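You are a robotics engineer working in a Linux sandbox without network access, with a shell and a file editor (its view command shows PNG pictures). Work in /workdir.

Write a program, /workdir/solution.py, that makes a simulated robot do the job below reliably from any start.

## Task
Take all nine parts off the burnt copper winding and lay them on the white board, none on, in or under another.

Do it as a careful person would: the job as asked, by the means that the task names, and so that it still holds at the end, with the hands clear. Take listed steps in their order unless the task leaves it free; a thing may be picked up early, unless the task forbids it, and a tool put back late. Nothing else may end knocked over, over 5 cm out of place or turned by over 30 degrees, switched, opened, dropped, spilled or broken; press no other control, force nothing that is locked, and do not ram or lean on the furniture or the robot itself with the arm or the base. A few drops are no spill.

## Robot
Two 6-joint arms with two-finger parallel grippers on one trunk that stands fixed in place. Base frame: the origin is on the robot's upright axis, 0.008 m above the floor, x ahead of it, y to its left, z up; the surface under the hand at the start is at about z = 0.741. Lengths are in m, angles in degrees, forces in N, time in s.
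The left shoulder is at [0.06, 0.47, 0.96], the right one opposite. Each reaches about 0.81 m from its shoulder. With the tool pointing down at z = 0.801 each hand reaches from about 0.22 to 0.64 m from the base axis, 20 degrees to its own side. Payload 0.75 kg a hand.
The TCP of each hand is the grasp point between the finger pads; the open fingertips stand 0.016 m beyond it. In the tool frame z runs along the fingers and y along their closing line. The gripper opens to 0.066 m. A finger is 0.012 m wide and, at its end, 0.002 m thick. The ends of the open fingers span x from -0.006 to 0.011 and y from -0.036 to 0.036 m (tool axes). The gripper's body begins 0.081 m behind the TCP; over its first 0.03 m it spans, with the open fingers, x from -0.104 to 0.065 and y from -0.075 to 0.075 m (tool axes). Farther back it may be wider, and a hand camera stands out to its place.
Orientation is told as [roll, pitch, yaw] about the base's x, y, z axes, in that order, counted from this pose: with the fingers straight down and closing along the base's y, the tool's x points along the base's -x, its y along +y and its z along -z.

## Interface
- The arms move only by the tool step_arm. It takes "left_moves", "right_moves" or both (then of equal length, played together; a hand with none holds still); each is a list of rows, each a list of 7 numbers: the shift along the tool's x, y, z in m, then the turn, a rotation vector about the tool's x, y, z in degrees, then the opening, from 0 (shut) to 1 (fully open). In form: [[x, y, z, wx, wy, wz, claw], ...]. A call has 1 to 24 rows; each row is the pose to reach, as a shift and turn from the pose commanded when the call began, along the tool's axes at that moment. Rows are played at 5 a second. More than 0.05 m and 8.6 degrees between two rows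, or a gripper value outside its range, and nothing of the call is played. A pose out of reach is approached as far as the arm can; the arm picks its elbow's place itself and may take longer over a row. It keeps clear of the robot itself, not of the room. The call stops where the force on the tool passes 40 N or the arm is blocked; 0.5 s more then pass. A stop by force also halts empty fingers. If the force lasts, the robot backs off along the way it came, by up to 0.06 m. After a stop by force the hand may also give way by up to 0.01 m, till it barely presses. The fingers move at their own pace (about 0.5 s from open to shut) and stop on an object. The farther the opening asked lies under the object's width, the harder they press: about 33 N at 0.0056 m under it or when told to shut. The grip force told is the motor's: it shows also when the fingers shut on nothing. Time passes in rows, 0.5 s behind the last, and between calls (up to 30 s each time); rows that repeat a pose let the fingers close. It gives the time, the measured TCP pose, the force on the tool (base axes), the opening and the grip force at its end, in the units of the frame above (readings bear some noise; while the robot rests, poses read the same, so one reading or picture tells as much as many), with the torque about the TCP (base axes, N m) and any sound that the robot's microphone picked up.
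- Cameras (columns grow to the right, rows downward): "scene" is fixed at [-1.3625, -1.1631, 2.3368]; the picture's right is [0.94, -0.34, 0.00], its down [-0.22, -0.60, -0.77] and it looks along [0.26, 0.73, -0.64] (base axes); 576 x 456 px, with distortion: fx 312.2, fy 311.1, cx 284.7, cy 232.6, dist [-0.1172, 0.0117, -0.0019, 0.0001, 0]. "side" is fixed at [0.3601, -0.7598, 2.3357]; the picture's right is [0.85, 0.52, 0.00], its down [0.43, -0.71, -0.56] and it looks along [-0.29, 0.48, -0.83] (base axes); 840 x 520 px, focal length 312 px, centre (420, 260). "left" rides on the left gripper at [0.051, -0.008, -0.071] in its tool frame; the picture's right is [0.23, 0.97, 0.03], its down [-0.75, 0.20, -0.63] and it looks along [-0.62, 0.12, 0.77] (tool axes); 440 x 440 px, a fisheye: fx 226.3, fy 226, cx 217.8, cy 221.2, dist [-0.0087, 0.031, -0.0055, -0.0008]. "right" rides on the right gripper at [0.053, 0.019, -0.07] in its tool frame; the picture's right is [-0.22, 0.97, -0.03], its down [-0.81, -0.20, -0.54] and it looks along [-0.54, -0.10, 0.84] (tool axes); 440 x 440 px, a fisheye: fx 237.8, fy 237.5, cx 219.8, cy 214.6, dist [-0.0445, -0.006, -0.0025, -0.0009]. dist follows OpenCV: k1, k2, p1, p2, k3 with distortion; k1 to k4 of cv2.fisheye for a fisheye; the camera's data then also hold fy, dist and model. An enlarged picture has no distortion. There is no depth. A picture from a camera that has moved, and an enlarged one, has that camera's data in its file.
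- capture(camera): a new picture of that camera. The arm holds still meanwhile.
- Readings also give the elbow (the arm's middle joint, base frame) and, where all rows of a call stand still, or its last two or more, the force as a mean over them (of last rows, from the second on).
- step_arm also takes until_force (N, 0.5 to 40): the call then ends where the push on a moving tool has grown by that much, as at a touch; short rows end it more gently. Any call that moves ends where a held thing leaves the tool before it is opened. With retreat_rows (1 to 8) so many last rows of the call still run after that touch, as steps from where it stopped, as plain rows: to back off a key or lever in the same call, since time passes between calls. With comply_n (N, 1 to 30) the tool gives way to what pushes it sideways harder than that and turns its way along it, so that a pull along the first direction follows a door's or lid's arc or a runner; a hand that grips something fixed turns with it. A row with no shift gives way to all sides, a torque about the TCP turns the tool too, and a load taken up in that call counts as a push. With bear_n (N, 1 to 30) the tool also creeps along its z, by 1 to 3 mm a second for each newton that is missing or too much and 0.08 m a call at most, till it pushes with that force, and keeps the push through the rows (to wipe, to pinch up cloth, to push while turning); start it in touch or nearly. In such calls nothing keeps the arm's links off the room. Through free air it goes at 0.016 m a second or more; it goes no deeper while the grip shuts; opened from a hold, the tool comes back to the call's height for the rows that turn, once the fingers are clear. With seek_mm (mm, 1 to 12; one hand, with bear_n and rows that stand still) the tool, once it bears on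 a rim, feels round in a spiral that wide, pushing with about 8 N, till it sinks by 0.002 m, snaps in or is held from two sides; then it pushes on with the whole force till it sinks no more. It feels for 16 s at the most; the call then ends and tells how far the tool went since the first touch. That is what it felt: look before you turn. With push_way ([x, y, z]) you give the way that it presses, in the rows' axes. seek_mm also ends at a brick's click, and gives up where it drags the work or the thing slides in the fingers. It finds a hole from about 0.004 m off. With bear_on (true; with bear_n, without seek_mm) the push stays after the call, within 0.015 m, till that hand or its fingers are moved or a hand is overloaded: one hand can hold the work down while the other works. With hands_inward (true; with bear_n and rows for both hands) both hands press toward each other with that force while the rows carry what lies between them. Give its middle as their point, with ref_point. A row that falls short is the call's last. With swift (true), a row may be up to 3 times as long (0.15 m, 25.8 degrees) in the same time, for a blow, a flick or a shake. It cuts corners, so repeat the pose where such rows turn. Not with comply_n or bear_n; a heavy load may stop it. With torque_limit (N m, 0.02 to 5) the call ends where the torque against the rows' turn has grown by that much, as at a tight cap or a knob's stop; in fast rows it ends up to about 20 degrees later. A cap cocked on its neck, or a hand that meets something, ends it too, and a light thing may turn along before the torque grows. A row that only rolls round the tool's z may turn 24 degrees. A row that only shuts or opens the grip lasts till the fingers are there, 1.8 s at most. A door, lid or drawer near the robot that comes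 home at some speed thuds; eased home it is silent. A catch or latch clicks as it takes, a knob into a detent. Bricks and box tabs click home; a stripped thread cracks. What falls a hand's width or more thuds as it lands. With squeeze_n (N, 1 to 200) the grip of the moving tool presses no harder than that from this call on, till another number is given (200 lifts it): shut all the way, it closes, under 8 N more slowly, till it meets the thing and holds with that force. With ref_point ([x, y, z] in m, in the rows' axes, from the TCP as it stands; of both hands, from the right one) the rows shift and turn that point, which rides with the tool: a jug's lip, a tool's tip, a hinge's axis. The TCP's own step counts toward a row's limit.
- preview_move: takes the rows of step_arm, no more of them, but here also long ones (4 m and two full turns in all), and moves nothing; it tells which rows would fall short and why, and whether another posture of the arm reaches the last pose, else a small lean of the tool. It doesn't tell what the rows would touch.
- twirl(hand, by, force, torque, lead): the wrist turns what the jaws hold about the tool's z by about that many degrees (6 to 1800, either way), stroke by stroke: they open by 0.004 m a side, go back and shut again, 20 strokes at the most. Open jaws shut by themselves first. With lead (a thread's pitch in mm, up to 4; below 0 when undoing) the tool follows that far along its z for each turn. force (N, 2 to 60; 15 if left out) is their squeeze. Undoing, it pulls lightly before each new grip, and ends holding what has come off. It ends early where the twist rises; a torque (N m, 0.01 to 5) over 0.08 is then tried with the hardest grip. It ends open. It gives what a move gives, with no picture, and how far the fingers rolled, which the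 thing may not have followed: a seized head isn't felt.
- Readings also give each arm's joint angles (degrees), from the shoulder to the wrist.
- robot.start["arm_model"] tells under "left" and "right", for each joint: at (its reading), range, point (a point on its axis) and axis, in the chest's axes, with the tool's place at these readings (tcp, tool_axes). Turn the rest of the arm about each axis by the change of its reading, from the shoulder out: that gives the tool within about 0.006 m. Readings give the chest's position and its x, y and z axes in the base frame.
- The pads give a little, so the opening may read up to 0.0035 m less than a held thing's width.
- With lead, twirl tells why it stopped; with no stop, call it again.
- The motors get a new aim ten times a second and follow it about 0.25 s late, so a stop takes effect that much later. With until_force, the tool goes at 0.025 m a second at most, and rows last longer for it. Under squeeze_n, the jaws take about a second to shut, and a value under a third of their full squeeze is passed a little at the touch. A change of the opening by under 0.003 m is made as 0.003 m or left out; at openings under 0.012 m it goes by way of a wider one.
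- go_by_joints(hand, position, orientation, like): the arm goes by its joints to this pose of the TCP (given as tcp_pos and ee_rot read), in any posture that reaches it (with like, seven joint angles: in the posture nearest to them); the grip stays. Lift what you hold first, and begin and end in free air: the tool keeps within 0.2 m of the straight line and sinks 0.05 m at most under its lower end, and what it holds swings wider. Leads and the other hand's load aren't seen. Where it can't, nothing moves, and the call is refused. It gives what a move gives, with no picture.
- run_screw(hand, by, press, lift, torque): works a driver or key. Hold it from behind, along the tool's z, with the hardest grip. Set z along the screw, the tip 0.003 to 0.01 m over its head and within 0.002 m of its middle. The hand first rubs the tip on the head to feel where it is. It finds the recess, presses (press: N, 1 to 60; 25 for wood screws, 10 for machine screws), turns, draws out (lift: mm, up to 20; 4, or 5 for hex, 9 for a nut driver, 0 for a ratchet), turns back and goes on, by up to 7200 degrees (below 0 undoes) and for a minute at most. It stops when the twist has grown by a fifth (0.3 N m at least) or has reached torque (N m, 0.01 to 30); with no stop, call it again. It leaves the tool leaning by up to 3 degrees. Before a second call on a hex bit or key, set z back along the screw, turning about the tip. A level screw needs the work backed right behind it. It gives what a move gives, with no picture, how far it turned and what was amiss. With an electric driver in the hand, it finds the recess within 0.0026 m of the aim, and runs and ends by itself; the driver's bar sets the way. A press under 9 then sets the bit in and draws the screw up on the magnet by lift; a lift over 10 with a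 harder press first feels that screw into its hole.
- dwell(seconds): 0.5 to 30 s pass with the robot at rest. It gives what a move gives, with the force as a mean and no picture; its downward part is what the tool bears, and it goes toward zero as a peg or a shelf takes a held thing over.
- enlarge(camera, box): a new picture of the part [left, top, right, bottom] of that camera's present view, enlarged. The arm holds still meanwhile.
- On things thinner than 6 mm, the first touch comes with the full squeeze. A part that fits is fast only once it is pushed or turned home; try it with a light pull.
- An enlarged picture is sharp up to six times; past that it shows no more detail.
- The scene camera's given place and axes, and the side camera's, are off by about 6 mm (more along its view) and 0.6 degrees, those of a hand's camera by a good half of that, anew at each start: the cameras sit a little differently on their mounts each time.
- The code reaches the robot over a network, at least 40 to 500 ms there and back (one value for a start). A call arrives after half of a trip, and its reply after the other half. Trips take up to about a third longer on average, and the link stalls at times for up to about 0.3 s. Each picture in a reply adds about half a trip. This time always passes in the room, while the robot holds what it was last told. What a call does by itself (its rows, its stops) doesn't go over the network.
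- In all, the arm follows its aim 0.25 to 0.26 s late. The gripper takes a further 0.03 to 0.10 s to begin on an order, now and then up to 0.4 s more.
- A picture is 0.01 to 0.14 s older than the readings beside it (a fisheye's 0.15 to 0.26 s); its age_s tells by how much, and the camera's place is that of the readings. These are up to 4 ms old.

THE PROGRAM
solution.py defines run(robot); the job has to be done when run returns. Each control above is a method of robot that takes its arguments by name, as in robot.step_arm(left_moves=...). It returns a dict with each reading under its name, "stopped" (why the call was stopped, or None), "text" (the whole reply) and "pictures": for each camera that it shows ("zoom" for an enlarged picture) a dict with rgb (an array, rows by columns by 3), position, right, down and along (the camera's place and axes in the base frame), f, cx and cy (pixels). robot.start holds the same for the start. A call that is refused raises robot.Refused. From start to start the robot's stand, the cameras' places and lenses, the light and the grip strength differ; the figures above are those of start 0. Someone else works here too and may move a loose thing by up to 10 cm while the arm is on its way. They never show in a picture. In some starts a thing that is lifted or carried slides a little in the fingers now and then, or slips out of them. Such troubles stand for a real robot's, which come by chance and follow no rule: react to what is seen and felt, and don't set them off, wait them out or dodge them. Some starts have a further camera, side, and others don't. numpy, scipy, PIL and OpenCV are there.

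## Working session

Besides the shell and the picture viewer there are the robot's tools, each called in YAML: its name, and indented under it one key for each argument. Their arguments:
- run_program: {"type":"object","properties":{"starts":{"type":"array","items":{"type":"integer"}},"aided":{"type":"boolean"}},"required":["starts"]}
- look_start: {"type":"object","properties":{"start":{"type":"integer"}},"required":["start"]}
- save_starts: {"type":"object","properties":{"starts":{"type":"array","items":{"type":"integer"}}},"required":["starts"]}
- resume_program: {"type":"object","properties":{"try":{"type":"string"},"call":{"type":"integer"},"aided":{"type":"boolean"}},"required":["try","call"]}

Start 0 reads:
t: 0.0
left_tcp_pos: [0.3287, 0.259, 1.07]
left_ee_rot: [0.4, 0.5, 0.0]
left_ft_force: [0.1, 0.5, -0.5]
left_torque: [-0.04, -0.05, 0.02]
left_gripper_width: 0.0659
left_finger_force: 0.2
left_joint angles: [38.1, -2.9, 0.0, 91.5, 0.0, 92.1, 38.1]
left_elbow: [0.095, 0.4432, 1.2629]
right_tcp_pos: [0.2881, -0.0307, 1.0539]
right_ee_rot: [-0.8, 0.5, 0.2]
right_ft_force: [0.4, -0.4, -0.8]
right_torque: [-0.05, 0.06, -0.01]
right_gripper_width: 0.0659
right_finger_force: 0.0
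right_joint angles: [62.5, 31.1, 0.0, 45.9, 0.1, 103.9, 62.3]
right_elbow: [0.1548, -0.287, 1.186]
chest position: [0.0001, 0.0001, 0.96]
chest axes: [[1.0, 0.0004, 0.0], [-0.0004, 1.0, 0.0], [0.0, 0.0, 1.0]]
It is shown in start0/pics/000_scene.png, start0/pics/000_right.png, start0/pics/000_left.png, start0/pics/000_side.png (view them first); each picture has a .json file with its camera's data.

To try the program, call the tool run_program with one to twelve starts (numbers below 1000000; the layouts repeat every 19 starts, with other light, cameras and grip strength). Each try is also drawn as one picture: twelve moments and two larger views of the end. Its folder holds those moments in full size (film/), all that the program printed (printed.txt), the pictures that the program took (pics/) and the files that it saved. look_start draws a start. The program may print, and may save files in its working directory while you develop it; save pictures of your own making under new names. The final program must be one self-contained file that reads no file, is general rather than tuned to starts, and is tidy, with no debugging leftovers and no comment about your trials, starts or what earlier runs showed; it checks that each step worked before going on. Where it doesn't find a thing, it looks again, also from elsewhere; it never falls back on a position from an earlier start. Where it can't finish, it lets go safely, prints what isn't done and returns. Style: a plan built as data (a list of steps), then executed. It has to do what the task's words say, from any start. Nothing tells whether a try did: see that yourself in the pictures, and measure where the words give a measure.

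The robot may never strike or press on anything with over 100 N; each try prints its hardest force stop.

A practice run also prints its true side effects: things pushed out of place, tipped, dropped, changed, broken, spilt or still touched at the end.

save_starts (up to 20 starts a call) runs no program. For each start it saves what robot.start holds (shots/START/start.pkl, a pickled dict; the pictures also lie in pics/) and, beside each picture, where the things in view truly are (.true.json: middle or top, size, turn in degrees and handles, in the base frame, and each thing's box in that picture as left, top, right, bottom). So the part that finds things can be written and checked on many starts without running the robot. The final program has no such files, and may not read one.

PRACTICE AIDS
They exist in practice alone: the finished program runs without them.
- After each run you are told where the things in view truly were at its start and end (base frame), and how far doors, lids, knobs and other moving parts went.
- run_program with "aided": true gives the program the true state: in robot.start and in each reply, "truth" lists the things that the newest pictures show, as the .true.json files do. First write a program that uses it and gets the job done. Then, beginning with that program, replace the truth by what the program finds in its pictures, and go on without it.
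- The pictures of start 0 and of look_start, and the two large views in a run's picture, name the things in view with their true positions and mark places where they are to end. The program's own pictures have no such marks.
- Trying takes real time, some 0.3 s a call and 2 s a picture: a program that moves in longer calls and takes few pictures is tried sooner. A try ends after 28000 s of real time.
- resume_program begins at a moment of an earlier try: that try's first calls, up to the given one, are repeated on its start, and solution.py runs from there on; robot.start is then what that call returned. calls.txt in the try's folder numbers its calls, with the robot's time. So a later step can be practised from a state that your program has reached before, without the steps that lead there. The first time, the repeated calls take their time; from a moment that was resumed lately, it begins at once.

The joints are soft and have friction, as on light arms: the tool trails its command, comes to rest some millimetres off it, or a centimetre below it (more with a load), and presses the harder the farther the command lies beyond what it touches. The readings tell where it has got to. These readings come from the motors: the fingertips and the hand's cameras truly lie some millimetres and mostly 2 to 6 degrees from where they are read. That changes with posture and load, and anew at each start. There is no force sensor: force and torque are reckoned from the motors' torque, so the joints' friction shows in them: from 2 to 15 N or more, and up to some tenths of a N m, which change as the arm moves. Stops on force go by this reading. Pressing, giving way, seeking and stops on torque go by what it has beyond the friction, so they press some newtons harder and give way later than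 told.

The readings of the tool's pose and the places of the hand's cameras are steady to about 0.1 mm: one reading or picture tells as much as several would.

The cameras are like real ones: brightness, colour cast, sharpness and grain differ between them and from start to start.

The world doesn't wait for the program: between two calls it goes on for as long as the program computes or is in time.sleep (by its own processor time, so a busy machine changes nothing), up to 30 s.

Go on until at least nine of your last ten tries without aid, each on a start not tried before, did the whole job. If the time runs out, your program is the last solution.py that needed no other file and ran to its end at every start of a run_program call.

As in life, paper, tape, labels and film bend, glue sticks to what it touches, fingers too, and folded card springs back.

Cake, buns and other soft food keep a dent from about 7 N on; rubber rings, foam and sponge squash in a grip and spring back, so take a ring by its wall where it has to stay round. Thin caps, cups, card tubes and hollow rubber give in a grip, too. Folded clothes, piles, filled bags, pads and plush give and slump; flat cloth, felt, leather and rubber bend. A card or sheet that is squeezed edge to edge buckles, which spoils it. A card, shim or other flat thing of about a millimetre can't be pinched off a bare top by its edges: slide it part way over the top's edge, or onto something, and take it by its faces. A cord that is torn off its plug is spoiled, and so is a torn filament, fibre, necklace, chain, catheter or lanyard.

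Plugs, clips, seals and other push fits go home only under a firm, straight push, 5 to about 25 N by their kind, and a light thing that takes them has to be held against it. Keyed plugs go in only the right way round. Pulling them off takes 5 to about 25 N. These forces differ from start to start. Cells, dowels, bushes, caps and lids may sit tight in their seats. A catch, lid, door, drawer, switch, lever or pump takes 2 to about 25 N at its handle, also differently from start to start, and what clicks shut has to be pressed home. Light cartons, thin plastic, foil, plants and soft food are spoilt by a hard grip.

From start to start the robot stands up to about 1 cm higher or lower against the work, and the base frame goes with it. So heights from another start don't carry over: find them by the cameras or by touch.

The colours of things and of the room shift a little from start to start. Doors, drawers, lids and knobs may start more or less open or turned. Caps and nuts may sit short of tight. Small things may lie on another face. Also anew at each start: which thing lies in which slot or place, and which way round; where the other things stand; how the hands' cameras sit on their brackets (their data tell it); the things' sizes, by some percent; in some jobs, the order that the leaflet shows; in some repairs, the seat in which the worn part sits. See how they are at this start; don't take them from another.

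```bash
cd /workdir; ls -laR . | head -50; cat start0/pics/*.json; nproc; free -g; python3 -c "import sys; print(sys.version)"; pip list 2>/dev/null
```

```text
.:
total 16
drwxr-xr-x  4 agent agent 4096 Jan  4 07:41 .
drwxr-xr-x 22 root  root  4096 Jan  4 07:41 ..
drwxr-xr-x  2 agent agent 4096 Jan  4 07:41 pics
drwxr-xr-x  3 agent agent 4096 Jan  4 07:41 start0

./pics:
total 8
drwxr-xr-x 2 agent agent 4096 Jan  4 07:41 .
drwxr-xr-x 4 agent agent 4096 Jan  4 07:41 ..

./start0:
total 12
drwxr-xr-x 3 agent agent 4096 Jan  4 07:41 .
drwxr-xr-x 4 agent agent 4096 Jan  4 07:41 ..
drwxr-xr-x 2 agent agent 4096 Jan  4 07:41 pics

./start0/pics:
total 1768
drwxr-xr-x 2 agent agent   4096 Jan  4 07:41 .
drwxr-xr-x 3 agent agent   4096 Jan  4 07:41 ..
-rw-r--r-- 1 agent agent    274 Jan  1  1970 000_left.json
-rw-r--r-- 1 agent agent 275600 Jan  1  1970 000_left.png
-rw-r--r-- 1 agent agent    275 Jan  1  1970 000_right.json
-rw-r--r-- 1 agent agent 302169 Jan  1  1970 000_right.png
-rw-r--r-- 1 agent agent    279 Jan  1  1970 000_scene.json
-rw-r--r-- 1 agent agent 407370 Jan  1  1970 000_scene.png
-rw-r--r-- 1 agent agent    196 Jan  1  1970 000_side.json
-rw-r--r-- 1 agent agent 793481 Jan  1  1970 000_side.png
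{"position": [0.2758, 0.2506, 1.1427], "right": [-0.2291, 0.9731, -0.0254], "down": [0.7545, 0.194, 0.627], "along": [0.6151, 0.1245, -0.7786], "f": 226.3, "cx": 217.8, "cy": 221.2, "fy": 226.0, "dist": [-0.0087, 0.031, -0.0055, -0.0008], "model": "fisheye", "age_s": 0.156}{"position": [0.2358, -0.0103, 1.1239], "right": [0.2169, 0.9761, 0.015], "down": [0.8193, -0.1904, 0.5408], "along": [0.5307, -0.105, -0.841], "f": 237.8, "cx": 219.8, "cy": 214.6, "fy": 237.5, "dist": [-0.0445, -0.006, -0.0025, -0.0009], "model": "fisheye", "age_s": 0.211}{"position": [-1.3625, -1.1631, 2.3368], "right": [0.9396, -0.3423, 0.0], "down": [-0.2176, -0.5974, -0.7718], "along": [0.2642, 0.7252, -0.6358], "f": 312.2, "cx": 284.7, "cy": 232.6, "fy": 311.1, "dist": [-0.1172, 0.0117, -0.0019, 0.0001, 0], "model": "radial", "age_s": 0.079}{"position": [0.3601, -0.7598, 2.3357], "right": [0.8513, 0.5247, 0.0], "down": [0.4346, -0.7051, -0.5603], "along": [-0.294, 0.477, -0.8283], "f": 312.4, "cx": 420.0, "cy": 260.0, "age_s": 0.095}2
               total        used        free      shared  buff/cache   available
Mem:               3           0           3           0           0           3
Swap:              0           0           0
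3.13.15 (main, Aug  5 2026, 12:25:43) [GCC 15.3.0]
```

View /workdir/start0/pics/000_scene.png

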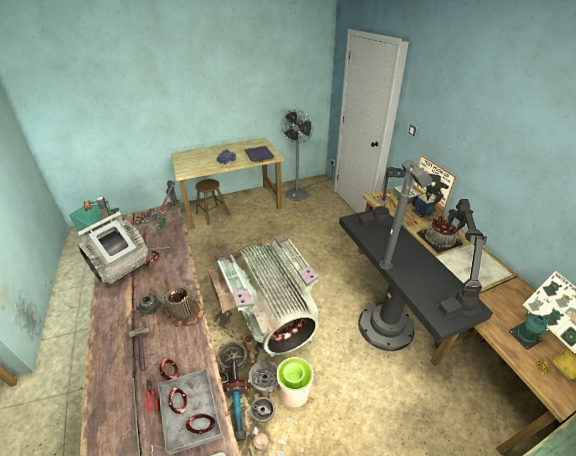

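View /workdir/start0/pics/000_right.png

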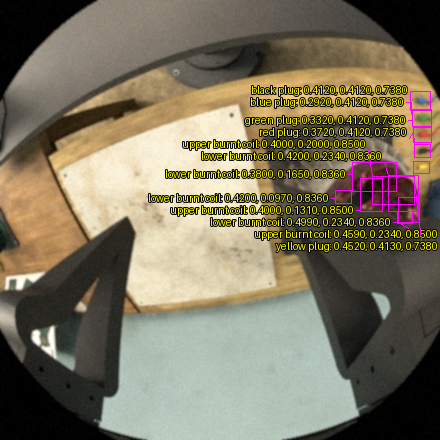

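View /workdir/start0/pics/000_left.png

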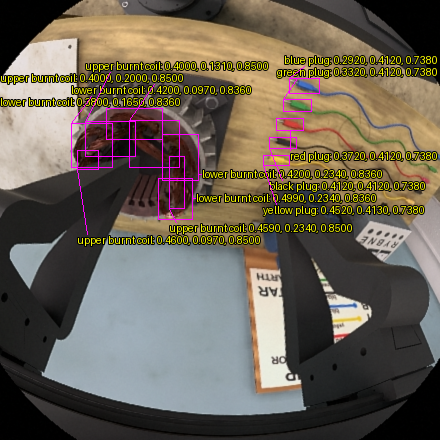

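View /workdir/start0/pics/000_side.png

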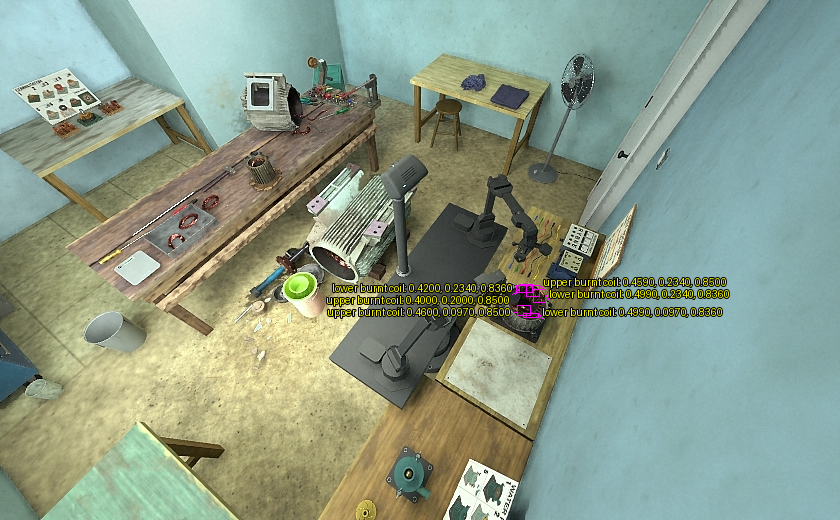

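save_starts:
  starts: [0,1,2,3,4,5,6,7,8,9,10,11,12,13,14,15,16,17,18,19]

```text
shots/0: start.pkl, pics/000_scene.true.json, pics/000_right.true.json, pics/000_left.true.json, pics/000_side.true.json
shots/1: start.pkl, pics/000_scene.true.json, pics/000_right.true.json, pics/000_left.true.json, pics/000_side.true.json
shots/2: start.pkl, pics/000_scene.true.json, pics/000_right.true.json, pics/000_left.true.json
shots/3: start.pkl, pics/000_scene.true.json, pics/000_right.true.json, pics/000_left.true.json
shots/4: start.pkl, pics/000_scene.true.json, pics/000_right.true.json, pics/000_left.true.json, pics/000_side.true.json
shots/5: start.pkl, pics/000_scene.true.json, pics/000_right.true.json, pics/000_left.true.json, pics/000_side.true.json
shots/6: start.pkl, pics/000_scene.true.json, pics/000_right.true.json, pics/000_left.true.json, pics/000_side.true.json
shots/7: start.pkl, pics/000_scene.true.json, pics/000_right.true.json, pics/000_left.true.json
shots/8: start.pkl, pics/000_scene.true.json, pics/000_right.true.json, pics/000_left.true.json, pics/000_side.true.json
shots/9: start.pkl, pics/000_scene.true.json, pics/000_right.true.json, pics/000_left.true.json
shots/10: start.pkl, pics/000_scene.true.json, pics/000_right.true.json, pics/000_left.true.json, pics/000_side.true.json
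shots/11: start.pkl, pics/000_scene.true.json, pics/000_right.true.json, pics/000_left.true.json, pics/000_side.true.json
shots/12: start.pkl, pics/000_scene.true.json, pics/000_right.true.json, pics/000_left.true.json
shots/13: start.pkl, pics/000_scene.true.json, pics/000_right.true.json, pics/000_left.true.json
shots/14: start.pkl, pics/000_scene.true.json, pics/000_right.true.json, pics/000_left.true.json
shots/15: start.pkl, pics/000_scene.true.json, pics/000_right.true.json, pics/000_left.true.json
shots/16: start.pkl, pics/000_scene.true.json, pics/000_right.true.json, pics/000_left.true.json
shots/17: start.pkl, pics/000_scene.true.json, pics/000_right.true.json, pics/000_left.true.json
shots/18: start.pkl, pics/000_scene.true.json, pics/000_right.true.json, pics/000_left.true.json, pics/000_side.true.json
shots/19: start.pkl, pics/000_scene.true.json, pics/000_right.true.json, pics/000_left.true.json
```

```bash
cd /workdir; ls shots/0/pics; for f in shots/0/pics/*.true.json; do echo $f; cat $f; echo; done; python3 -c "
import pickle
d=pickle.load(open('shots/0/start.pkl','rb'))
for k,v in d.items():
    if k!='pictures': print(k,':',v)
for k,v in d['pictures'].items(): print(k,{a:(b if a!='rgb' else b.shape) for a,b in v.items()})
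"
```

```text
000_left.json
000_left.png
000_left.true.json
000_right.json
000_right.png
000_right.true.json
000_scene.json
000_scene.png
000_scene.true.json
000_side.json
000_side.png
000_side.true.json
shots/0/pics/000_left.true.json
{"time_s": 0.0, "things": [{"name": "white board", "top": [0.48, -0.184, 0.741], "size": [0.38, 0.42], "yaw": -90.0}, {"name": "lower burnt coil", "centre": [0.499, 0.234, 0.836], "size": [0.04, 0.078, 0.1], "yaw": 60.0, "tilt": 0, "foot_top_z": [0.786, 0.886], "box": [158, 178, 192, 219]}, {"name": "lower burnt coil", "centre": [0.42, 0.234, 0.836], "size": [0.04, 0.078, 0.1], "yaw": 120.0, "tilt": 0, "foot_top_z": [0.786, 0.886], "box": [162, 134, 198, 180]}, {"name": "lower burnt coil", "centre": [0.38, 0.165, 0.836], "size": [0.04, 0.078, 0.1], "yaw": -180.0, "tilt": 0, "foot_top_z": [0.786, 0.886], "box": [106, 108, 162, 139]}, {"name": "lower burnt coil", "centre": [0.42, 0.097, 0.836], "size": [0.04, 0.078, 0.1], "yaw": -120.0, "tilt": 0, "foot_top_z": [0.786, 0.886], "box": [71, 123, 112, 167]}, {"name": "lower burnt coil", "centre": [0.499, 0.097, 0.836], "size": [0.04, 0.078, 0.1], "yaw": -60.0, "tilt": 0, "foot_top_z": [0.786, 0.886]}, {"name": "upper burnt coil", "centre": [0.459, 0.234, 0.85], "size": [0.019, 0.07, 0.128], "yaw": 90.0, "tilt": 0, "foot_top_z": [0.786, 0.914], "box": [169, 156, 184, 208]}, {"name": "upper burnt coil", "centre": [0.4, 0.2, 0.85], "size": [0.019, 0.07, 0.128], "yaw": 150.0, "tilt": 0, "foot_top_z": [0.786, 0.914], "box": [129, 120, 179, 167]}, {"name": "upper burnt coil", "centre": [0.4, 0.131, 0.85], "size": [0.019, 0.07, 0.128], "yaw": -150.0, "tilt": 0, "foot_top_z": [0.786, 0.914], "box": [85, 121, 135, 156]}, {"name": "upper burnt coil", "centre": [0.46, 0.097, 0.85], "size": [0.019, 0.07,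 0.128], "yaw": -90.0, "tilt": 0, "foot_top_z": [0.786, 0.914], "box": [77, 150, 98, 169]}, {"name": "green plug", "centre": [0.332, 0.412, 0.738], "size": [0.012, 0.012, 0.056], "yaw": 180.0, "tilt": 90, "foot_top_z": [0.732, 0.744], "box": [283, 99, 311, 111]}, {"name": "red plug", "centre": [0.372, 0.412, 0.738], "size": [0.012, 0.012, 0.056], "yaw": 180.0, "tilt": 90, "foot_top_z": [0.732, 0.744], "box": [276, 118, 303, 130]}, {"name": "blue plug", "centre": [0.292, 0.412, 0.738], "size": [0.012, 0.012, 0.056], "yaw": 180.0, "tilt": 90, "foot_top_z": [0.732, 0.744], "box": [289, 78, 319, 93]}, {"name": "black plug", "centre": [0.412, 0.412, 0.738], "size": [0.012, 0.012, 0.056], "yaw": 180.0, "tilt": 90, "foot_top_z": [0.732, 0.744], "box": [269, 137, 296, 148]}, {"name": "yellow plug", "centre": [0.452, 0.413, 0.738], "size": [0.012, 0.012, 0.056], "yaw": 180.0, "tilt": 90, "foot_top_z": [0.732, 0.744], "box": [263, 155, 289, 165]}]}
shots/0/pics/000_right.true.json
{"time_s": 0.0, "things": [{"name": "white board", "top": [0.48, -0.184, 0.741], "size": [0.38, 0.42], "yaw": -90.0}, {"name": "lower burnt coil", "centre": [0.499, 0.234, 0.836], "size": [0.04, 0.078, 0.1], "yaw": 60.0, "tilt": 0, "foot_top_z": [0.786, 0.886], "box": [397, 211, 412, 223]}, {"name": "lower burnt coil", "centre": [0.42, 0.234, 0.836], "size": [0.04, 0.078, 0.1], "yaw": 120.0, "tilt": 0, "foot_top_z": [0.786, 0.886], "box": [388, 175, 418, 211]}, {"name": "lower burnt coil", "centre": [0.38, 0.165, 0.836], "size": [0.04, 0.078, 0.1], "yaw": -180.0, "tilt": 0, "foot_top_z": [0.786, 0.886], "box": [352, 162, 396, 191]}, {"name": "lower burnt coil", "centre": [0.42, 0.097, 0.836], "size": [0.04, 0.078, 0.1], "yaw": -120.0, "tilt": 0, "foot_top_z": [0.786, 0.886], "box": [335, 190, 351, 203]},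 {"name": "lower burnt coil", "centre": [0.499, 0.097, 0.836], "size": [0.04, 0.078, 0.1], "yaw": -60.0, "tilt": 0, "foot_top_z": [0.786, 0.886]}, {"name": "upper burnt coil", "centre": [0.459, 0.234, 0.85], "size": [0.019, 0.07, 0.128], "yaw": 90.0, "tilt": 0, "foot_top_z": [0.786, 0.914], "box": [398, 197, 419, 222]}, {"name": "upper burnt coil", "centre": [0.4, 0.2, 0.85], "size": [0.019, 0.07, 0.128], "yaw": 150.0, "tilt": 0, "foot_top_z": [0.786, 0.914], "box": [372, 176, 414, 204]}, {"name": "upper burnt coil", "centre": [0.4, 0.131, 0.85], "size": [0.019, 0.07, 0.128], "yaw": -150.0, "tilt": 0, "foot_top_z": [0.786, 0.914], "box": [360, 178, 382, 211]}, {"name": "upper burnt coil", "centre": [0.46, 0.097, 0.85], "size": [0.019, 0.07, 0.128], "yaw": -90.0, "tilt": 0, "foot_top_z": [0.786, 0.914]}, {"name": "green plug", "centre": [0.332, 0.412, 0.738], "size": [0.012, 0.012, 0.056], "yaw": 180.0, "tilt": 90, "foot_top_z": [0.732, 0.744], "box": [412, 109, 431, 126]}, {"name": "red plug", "centre": [0.372, 0.412, 0.738], "size": [0.012, 0.012, 0.056], "yaw": 180.0, "tilt": 90, "foot_top_z": [0.732, 0.744], "box": [413, 127, 431, 142]}, {"name": "blue plug", "centre": [0.292, 0.412, 0.738], "size": [0.012, 0.012, 0.056], "yaw": 180.0, "tilt": 90, "foot_top_z": [0.732, 0.744], "box": [410, 91, 430, 110]}, {"name": "black plug", "centre": [0.412, 0.412, 0.738], "size": [0.012, 0.012, 0.056], "yaw": 180.0, "tilt": 90, "foot_top_z": [0.732, 0.744], "box": [414, 144, 430, 157]}, {"name": "yellow plug", "centre": [0.452, 0.413, 0.738], "size": [0.012, 0.012, 0.056], "yaw": 180.0, "tilt": 90, "foot_top_z": [0.732, 0.744], "box": [413, 161, 429, 173]}]}
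shots/0/pics/000_scene.true.json
{"time_s": 0.0, "things": [{"name": "white board", "top": [0.48, -0.184, 0.741], "size": [0.38, 0.42], "yaw": -90.0}, {"name": "lower burnt coil", "centre": [0.499, 0.234, 0.836], "size": [0.04, 0.078, 0.1], "yaw": 60.0, "tilt": 0, "foot_top_z": [0.786, 0.886]}, {"name": "lower burnt coil", "centre": [0.42, 0.234, 0.836], "size": [0.04, 0.078, 0.1], "yaw": 120.0, "tilt": 0, "foot_top_z": [0.786, 0.886]}, {"name": "lower burnt coil", "centre": [0.38, 0.165, 0.836], "size": [0.04, 0.078, 0.1], "yaw": -180.0, "tilt": 0, "foot_top_z": [0.786, 0.886]}, {"name": "lower burnt coil", "centre": [0.42, 0.097, 0.836], "size": [0.04, 0.078, 0.1], "yaw": -120.0, "tilt": 0, "foot_top_z": [0.786, 0.886]}, {"name": "lower burnt coil", "centre": [0.499, 0.097, 0.836], "size": [0.04, 0.078, 0.1], "yaw": -60.0, "tilt": 0, "foot_top_z": [0.786, 0.886]}, {"name": "upper burnt coil", "centre": [0.459, 0.234, 0.85], "size": [0.019, 0.07, 0.128], "yaw": 90.0, "tilt": 0, "foot_top_z": [0.786, 0.914]}, {"name": "upper burnt coil", "centre": [0.4, 0.2, 0.85], "size": [0.019, 0.07, 0.128], "yaw": 150.0, "tilt": 0, "foot_top_z": [0.786, 0.914]}, {"name": "upper burnt coil", "centre": [0.4, 0.131, 0.85], "size": [0.019, 0.07, 0.128], "yaw": -150.0, "tilt": 0, "foot_top_z": [0.786, 0.914]}, {"name": "upper burnt coil", "centre": [0.46, 0.097, 0.85], "size": [0.019, 0.07, 0.128], "yaw": -90.0, "tilt": 0, "foot_top_z": [0.786, 0.914]}, {"name": "green plug", "centre": [0.332, 0.412, 0.738], "size": [0.012, 0.012, 0.056], "yaw": 180.0, "tilt": 90, "foot_top_z": [0.732, 0.744]}, {"name": "red plug", "centre": [0.372, 0.412, 0.738], "size": [0.012, 0.012, 0.056], "yaw": 180.0, "tilt": 90, "foot_top_z": [0.732, 0.744]}, {"name": "blue plug", "centre": [0.292, 0.412, 0.738],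 "size": [0.012, 0.012, 0.056], "yaw": 180.0, "tilt": 90, "foot_top_z": [0.732, 0.744]}, {"name": "black plug", "centre": [0.412, 0.412, 0.738], "size": [0.012, 0.012, 0.056], "yaw": 180.0, "tilt": 90, "foot_top_z": [0.732, 0.744]}, {"name": "yellow plug", "centre": [0.452, 0.413, 0.738], "size": [0.012, 0.012, 0.056], "yaw": 180.0, "tilt": 90, "foot_top_z": [0.732, 0.744]}]}
shots/0/pics/000_side.true.json
{"time_s": 0.0, "things": [{"name": "white board", "top": [0.48, -0.184, 0.741], "size": [0.38, 0.42], "yaw": -90.0}, {"name": "lower burnt coil", "centre": [0.499, 0.234, 0.836], "size": [0.04, 0.078, 0.1], "yaw": 60.0, "tilt": 0, "foot_top_z": [0.786, 0.886], "box": [533, 289, 545, 302]}, {"name": "lower burnt coil", "centre": [0.42, 0.234, 0.836], "size": [0.04, 0.078, 0.1], "yaw": 120.0, "tilt": 0, "foot_top_z": [0.786, 0.886], "box": [519, 284, 532, 292]}, {"name": "lower burnt coil", "centre": [0.38, 0.165, 0.836], "size": [0.04, 0.078, 0.1], "yaw": -180.0, "tilt": 0, "foot_top_z": [0.786, 0.886]}, {"name": "lower burnt coil", "centre": [0.42, 0.097, 0.836], "size": [0.04, 0.078, 0.1], "yaw": -120.0, "tilt": 0, "foot_top_z": [0.786, 0.886]}, {"name": "lower burnt coil", "centre": [0.499, 0.097, 0.836], "size": [0.04, 0.078, 0.1], "yaw": -60.0, "tilt": 0, "foot_top_z": [0.786, 0.886], "box": [523, 313, 538, 317]}, {"name": "upper burnt coil", "centre": [0.459, 0.234, 0.85], "size": [0.019, 0.07, 0.128], "yaw": 90.0, "tilt": 0, "foot_top_z": [0.786, 0.914], "box": [526, 285, 539, 296]}, {"name": "upper burnt coil", "centre": [0.4, 0.2, 0.85], "size": [0.019, 0.07, 0.128], "yaw": 150.0, "tilt": 0, "foot_top_z": [0.786, 0.914], "box": [516, 285, 526, 292]}, {"name": "upper burnt coil", "centre": [0.4, 0.131, 0.85], "size": [0.019, 0.07, 0.128], "yaw": -150.0, "tilt":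 0, "foot_top_z": [0.786, 0.914]}, {"name": "upper burnt coil", "centre": [0.46, 0.097, 0.85], "size": [0.019, 0.07, 0.128], "yaw": -90.0, "tilt": 0, "foot_top_z": [0.786, 0.914], "box": [517, 305, 530, 315]}, {"name": "green plug", "centre": [0.332, 0.412, 0.738], "size": [0.012, 0.012, 0.056], "yaw": 180.0, "tilt": 90, "foot_top_z": [0.732, 0.744]}, {"name": "red plug", "centre": [0.372, 0.412, 0.738], "size": [0.012, 0.012, 0.056], "yaw": 180.0, "tilt": 90, "foot_top_z": [0.732, 0.744]}, {"name": "blue plug", "centre": [0.292, 0.412, 0.738], "size": [0.012, 0.012, 0.056], "yaw": 180.0, "tilt": 90, "foot_top_z": [0.732, 0.744]}, {"name": "black plug", "centre": [0.412, 0.412, 0.738], "size": [0.012, 0.012, 0.056], "yaw": 180.0, "tilt": 90, "foot_top_z": [0.732, 0.744]}, {"name": "yellow plug", "centre": [0.452, 0.413, 0.738], "size": [0.012, 0.012, 0.056], "yaw": 180.0, "tilt": 90, "foot_top_z": [0.732, 0.744]}]}
stopped : None
text : t: 0.0
left_tcp_pos: [0.3287, 0.259, 1.07]
left_ee_rot: [0.4, 0.5, 0.0]
left_ft_force: [0.1, 0.5, -0.5]
left_torque: [-0.04, -0.05, 0.02]
left_gripper_width: 0.0659
left_finger_force: 0.2
left_joint angles: [38.1, -2.9, 0.0, 91.5, 0.0, 92.1, 38.1]
left_elbow: [0.095, 0.4432, 1.2629]
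right_tcp_pos: [0.2881, -0.0307, 1.0539]
right_ee_rot: [-0.8, 0.5, 0.2]
right_ft_force: [0.4, -0.4, -0.8]
right_torque: [-0.05, 0.06, -0.01]
right_gripper_width: 0.0659
right_finger_force: 0.0
right_joint angles: [62.5, 31.1, 0.0, 45.9, 0.1, 103.9, 62.3]
right_elbow: [0.1548, -0.287, 1.186]
chest position: [0.0001, 0.0001, 0.96]
chest axes: [[1.0, 0.0004, 0.0], [-0.0004, 1.0, 0.0], [0.0, 0.0, 1.0]]
t : 0.0
left_tcp_pos : [0.3287, 0.259, 1.07]
left_ee_rot : [0.4, 0.5, 0.0]
left_ft_force : [0.1, 0.5, -0.5]
left_torque : [-0.04, -0.05, 0.02]
left_gripper_width : 0.0659
left_finger_force : 0.2
left_joint angles : [38.1, -2.9, 0.0, 91.5, 0.0, 92.1, 38.1]
left_elbow : [0.095, 0.4432, 1.2629]
right_tcp_pos : [0.2881, -0.0307, 1.0539]
right_ee_rot : [-0.8, 0.5, 0.2]
right_ft_force : [0.4, -0.4, -0.8]
right_torque : [-0.05, 0.06, -0.01]
right_gripper_width : 0.0659
right_finger_force : 0.0
right_joint angles : [62.5, 31.1, 0.0, 45.9, 0.1, 103.9, 62.3]
right_elbow : [0.1548, -0.287, 1.186]
chest position : [0.0001, 0.0001, 0.96]
chest axes : [[1.0, 0.0004, 0.0], [-0.0004, 1.0, 0.0], [0.0, 0.0, 1.0]]
arm_model : {'left': {'at': [38.11, -2.87, 0.0, 91.47, 0.01, 92.14, 38.07], 'range': [[-175.0, 175.0], [-104.0, 70.0], [0.0, 0.0], [2.0, 178.0], [-175.0, 175.0], [-105.0, 126.0], [-175.0, 175.0]], 'point': [[0.06, 0.47, -0.048], [0.06, 0.47, 0.0], [0.06, 0.47, 0.0], [0.095, 0.4426, 0.3026], [0.2523, 0.3192, 0.3075], [0.331, 0.2575, 0.3099], [0.3299, 0.2583, 0.2052]], 'axis': [[0.0, 0.0, -1.0], [0.6171, 0.7868, 0.0], [0.0, 0.0, 0.0], [0.6171, 0.7868, 0.0], [-0.7866, 0.617, -0.0244], [0.6172, 0.7868, -0.0002], [0.0103, -0.0078, 0.9999]], 'slides': [False, False, False, False, False, False, False], 'tcp': [0.329, 0.259, 0.1102], 'tool_axes': [[-1.0, -0.0001, 0.0095], [0.0, 1.0, 0.0078], [-0.0095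, 0.0078, -0.9999]]}, 'right': {'at': [62.53, 31.1, 0.0, 45.94, 0.1, 103.93, 62.32], 'range': [[-175.0, 175.0], [-104.0, 70.0], [0.0, 0.0], [2.0, 178.0], [-175.0, 175.0], [-105.0, 126.0], [-175.0, 175.0]], 'point': [[0.06, -0.47, -0.0481], [0.06, -0.47, 0.0], [0.06, -0.47, 0.0], [0.155, -0.2873, 0.2261], [0.2449, -0.1144, 0.271], [0.2899, -0.0279, 0.2934], [0.2889, -0.0294, 0.1887]], 'axis': [[0.0, 0.0, 1.0], [-0.8872, 0.4613, 0.0], [0.0, 0.0, 0.0], [-0.8872, 0.4613, 0.0], [0.4496, 0.8646, 0.2243], [-0.8874, 0.461, 0.0017], [-0.0092, -0.0142, -0.9999]], 'slides': [False, False, False, False, False, False, False], 'tcp': [0.2881, -0.0307, 0.0937], 'tool_axes': [[-1.0, -0.0031, 0.0085], [-0.0032, 0.9999, -0.0141], [-0.0084, -0.0142, -0.9999]]}}
scene {'position': array([-1.3625, -1.1631,  2.3368]), 'right': array([ 0.9396, -0.3423,  0.    ]), 'down': array([-0.2176, -0.5974, -0.7718]), 'along': array([ 0.2642,  0.7252, -0.6358]), 'f': 312.2, 'cx': 284.7, 'cy': 232.6, 'fy': 311.1, 'dist': array([-1.172e-01,  1.170e-02, -1.900e-03,  1.000e-04,  0.000e+00]), 'model': 'radial', 'age_s': 0.079, 'rgb': (456, 576, 3)}
right {'position': array([ 0.2358, -0.0103,  1.1239]), 'right': array([0.2169, 0.9761, 0.015 ]), 'down': array([ 0.8193, -0.1904,  0.5408]), 'along': array([ 0.5307, -0.105 , -0.841 ]), 'f': 237.8, 'cx': 219.8, 'cy': 214.6, 'fy': 237.5, 'dist': array([-0.0445, -0.006 , -0.0025, -0.0009]), 'model': 'fisheye', 'age_s': 0.211, 'rgb': (440, 440, 3)}
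left {'position': array([0.2758, 0.2506, 1.1427]), 'right': array([-0.2291,  0.9731, -0.0254]), 'down': array([0.7545, 0.194 , 0.627 ]), 'along': array([ 0.6151,  0.1245, -0.7786]), 'f': 226.3, 'cx': 217.8, 'cy': 221.2, 'fy': 226.0, 'dist': array([-0.0087,  0.031 , -0.0055, -0.0008]), 'model': 'fisheye', 'age_s': 0.156, 'rgb': (440, 440, 3)}
side {'position': array([ 0.3601, -0.7598,  2.3357]), 'right': array([0.8513, 0.5247, 0.    ]), 'down': array([ 0.4346, -0.7051, -0.5603]), 'along': array([-0.294 ,  0.477 , -0.8283]), 'f': 312.4, 'cx': 420.0, 'cy': 260.0, 'age_s': 0.095, 'rgb': (520, 840, 3)}
```

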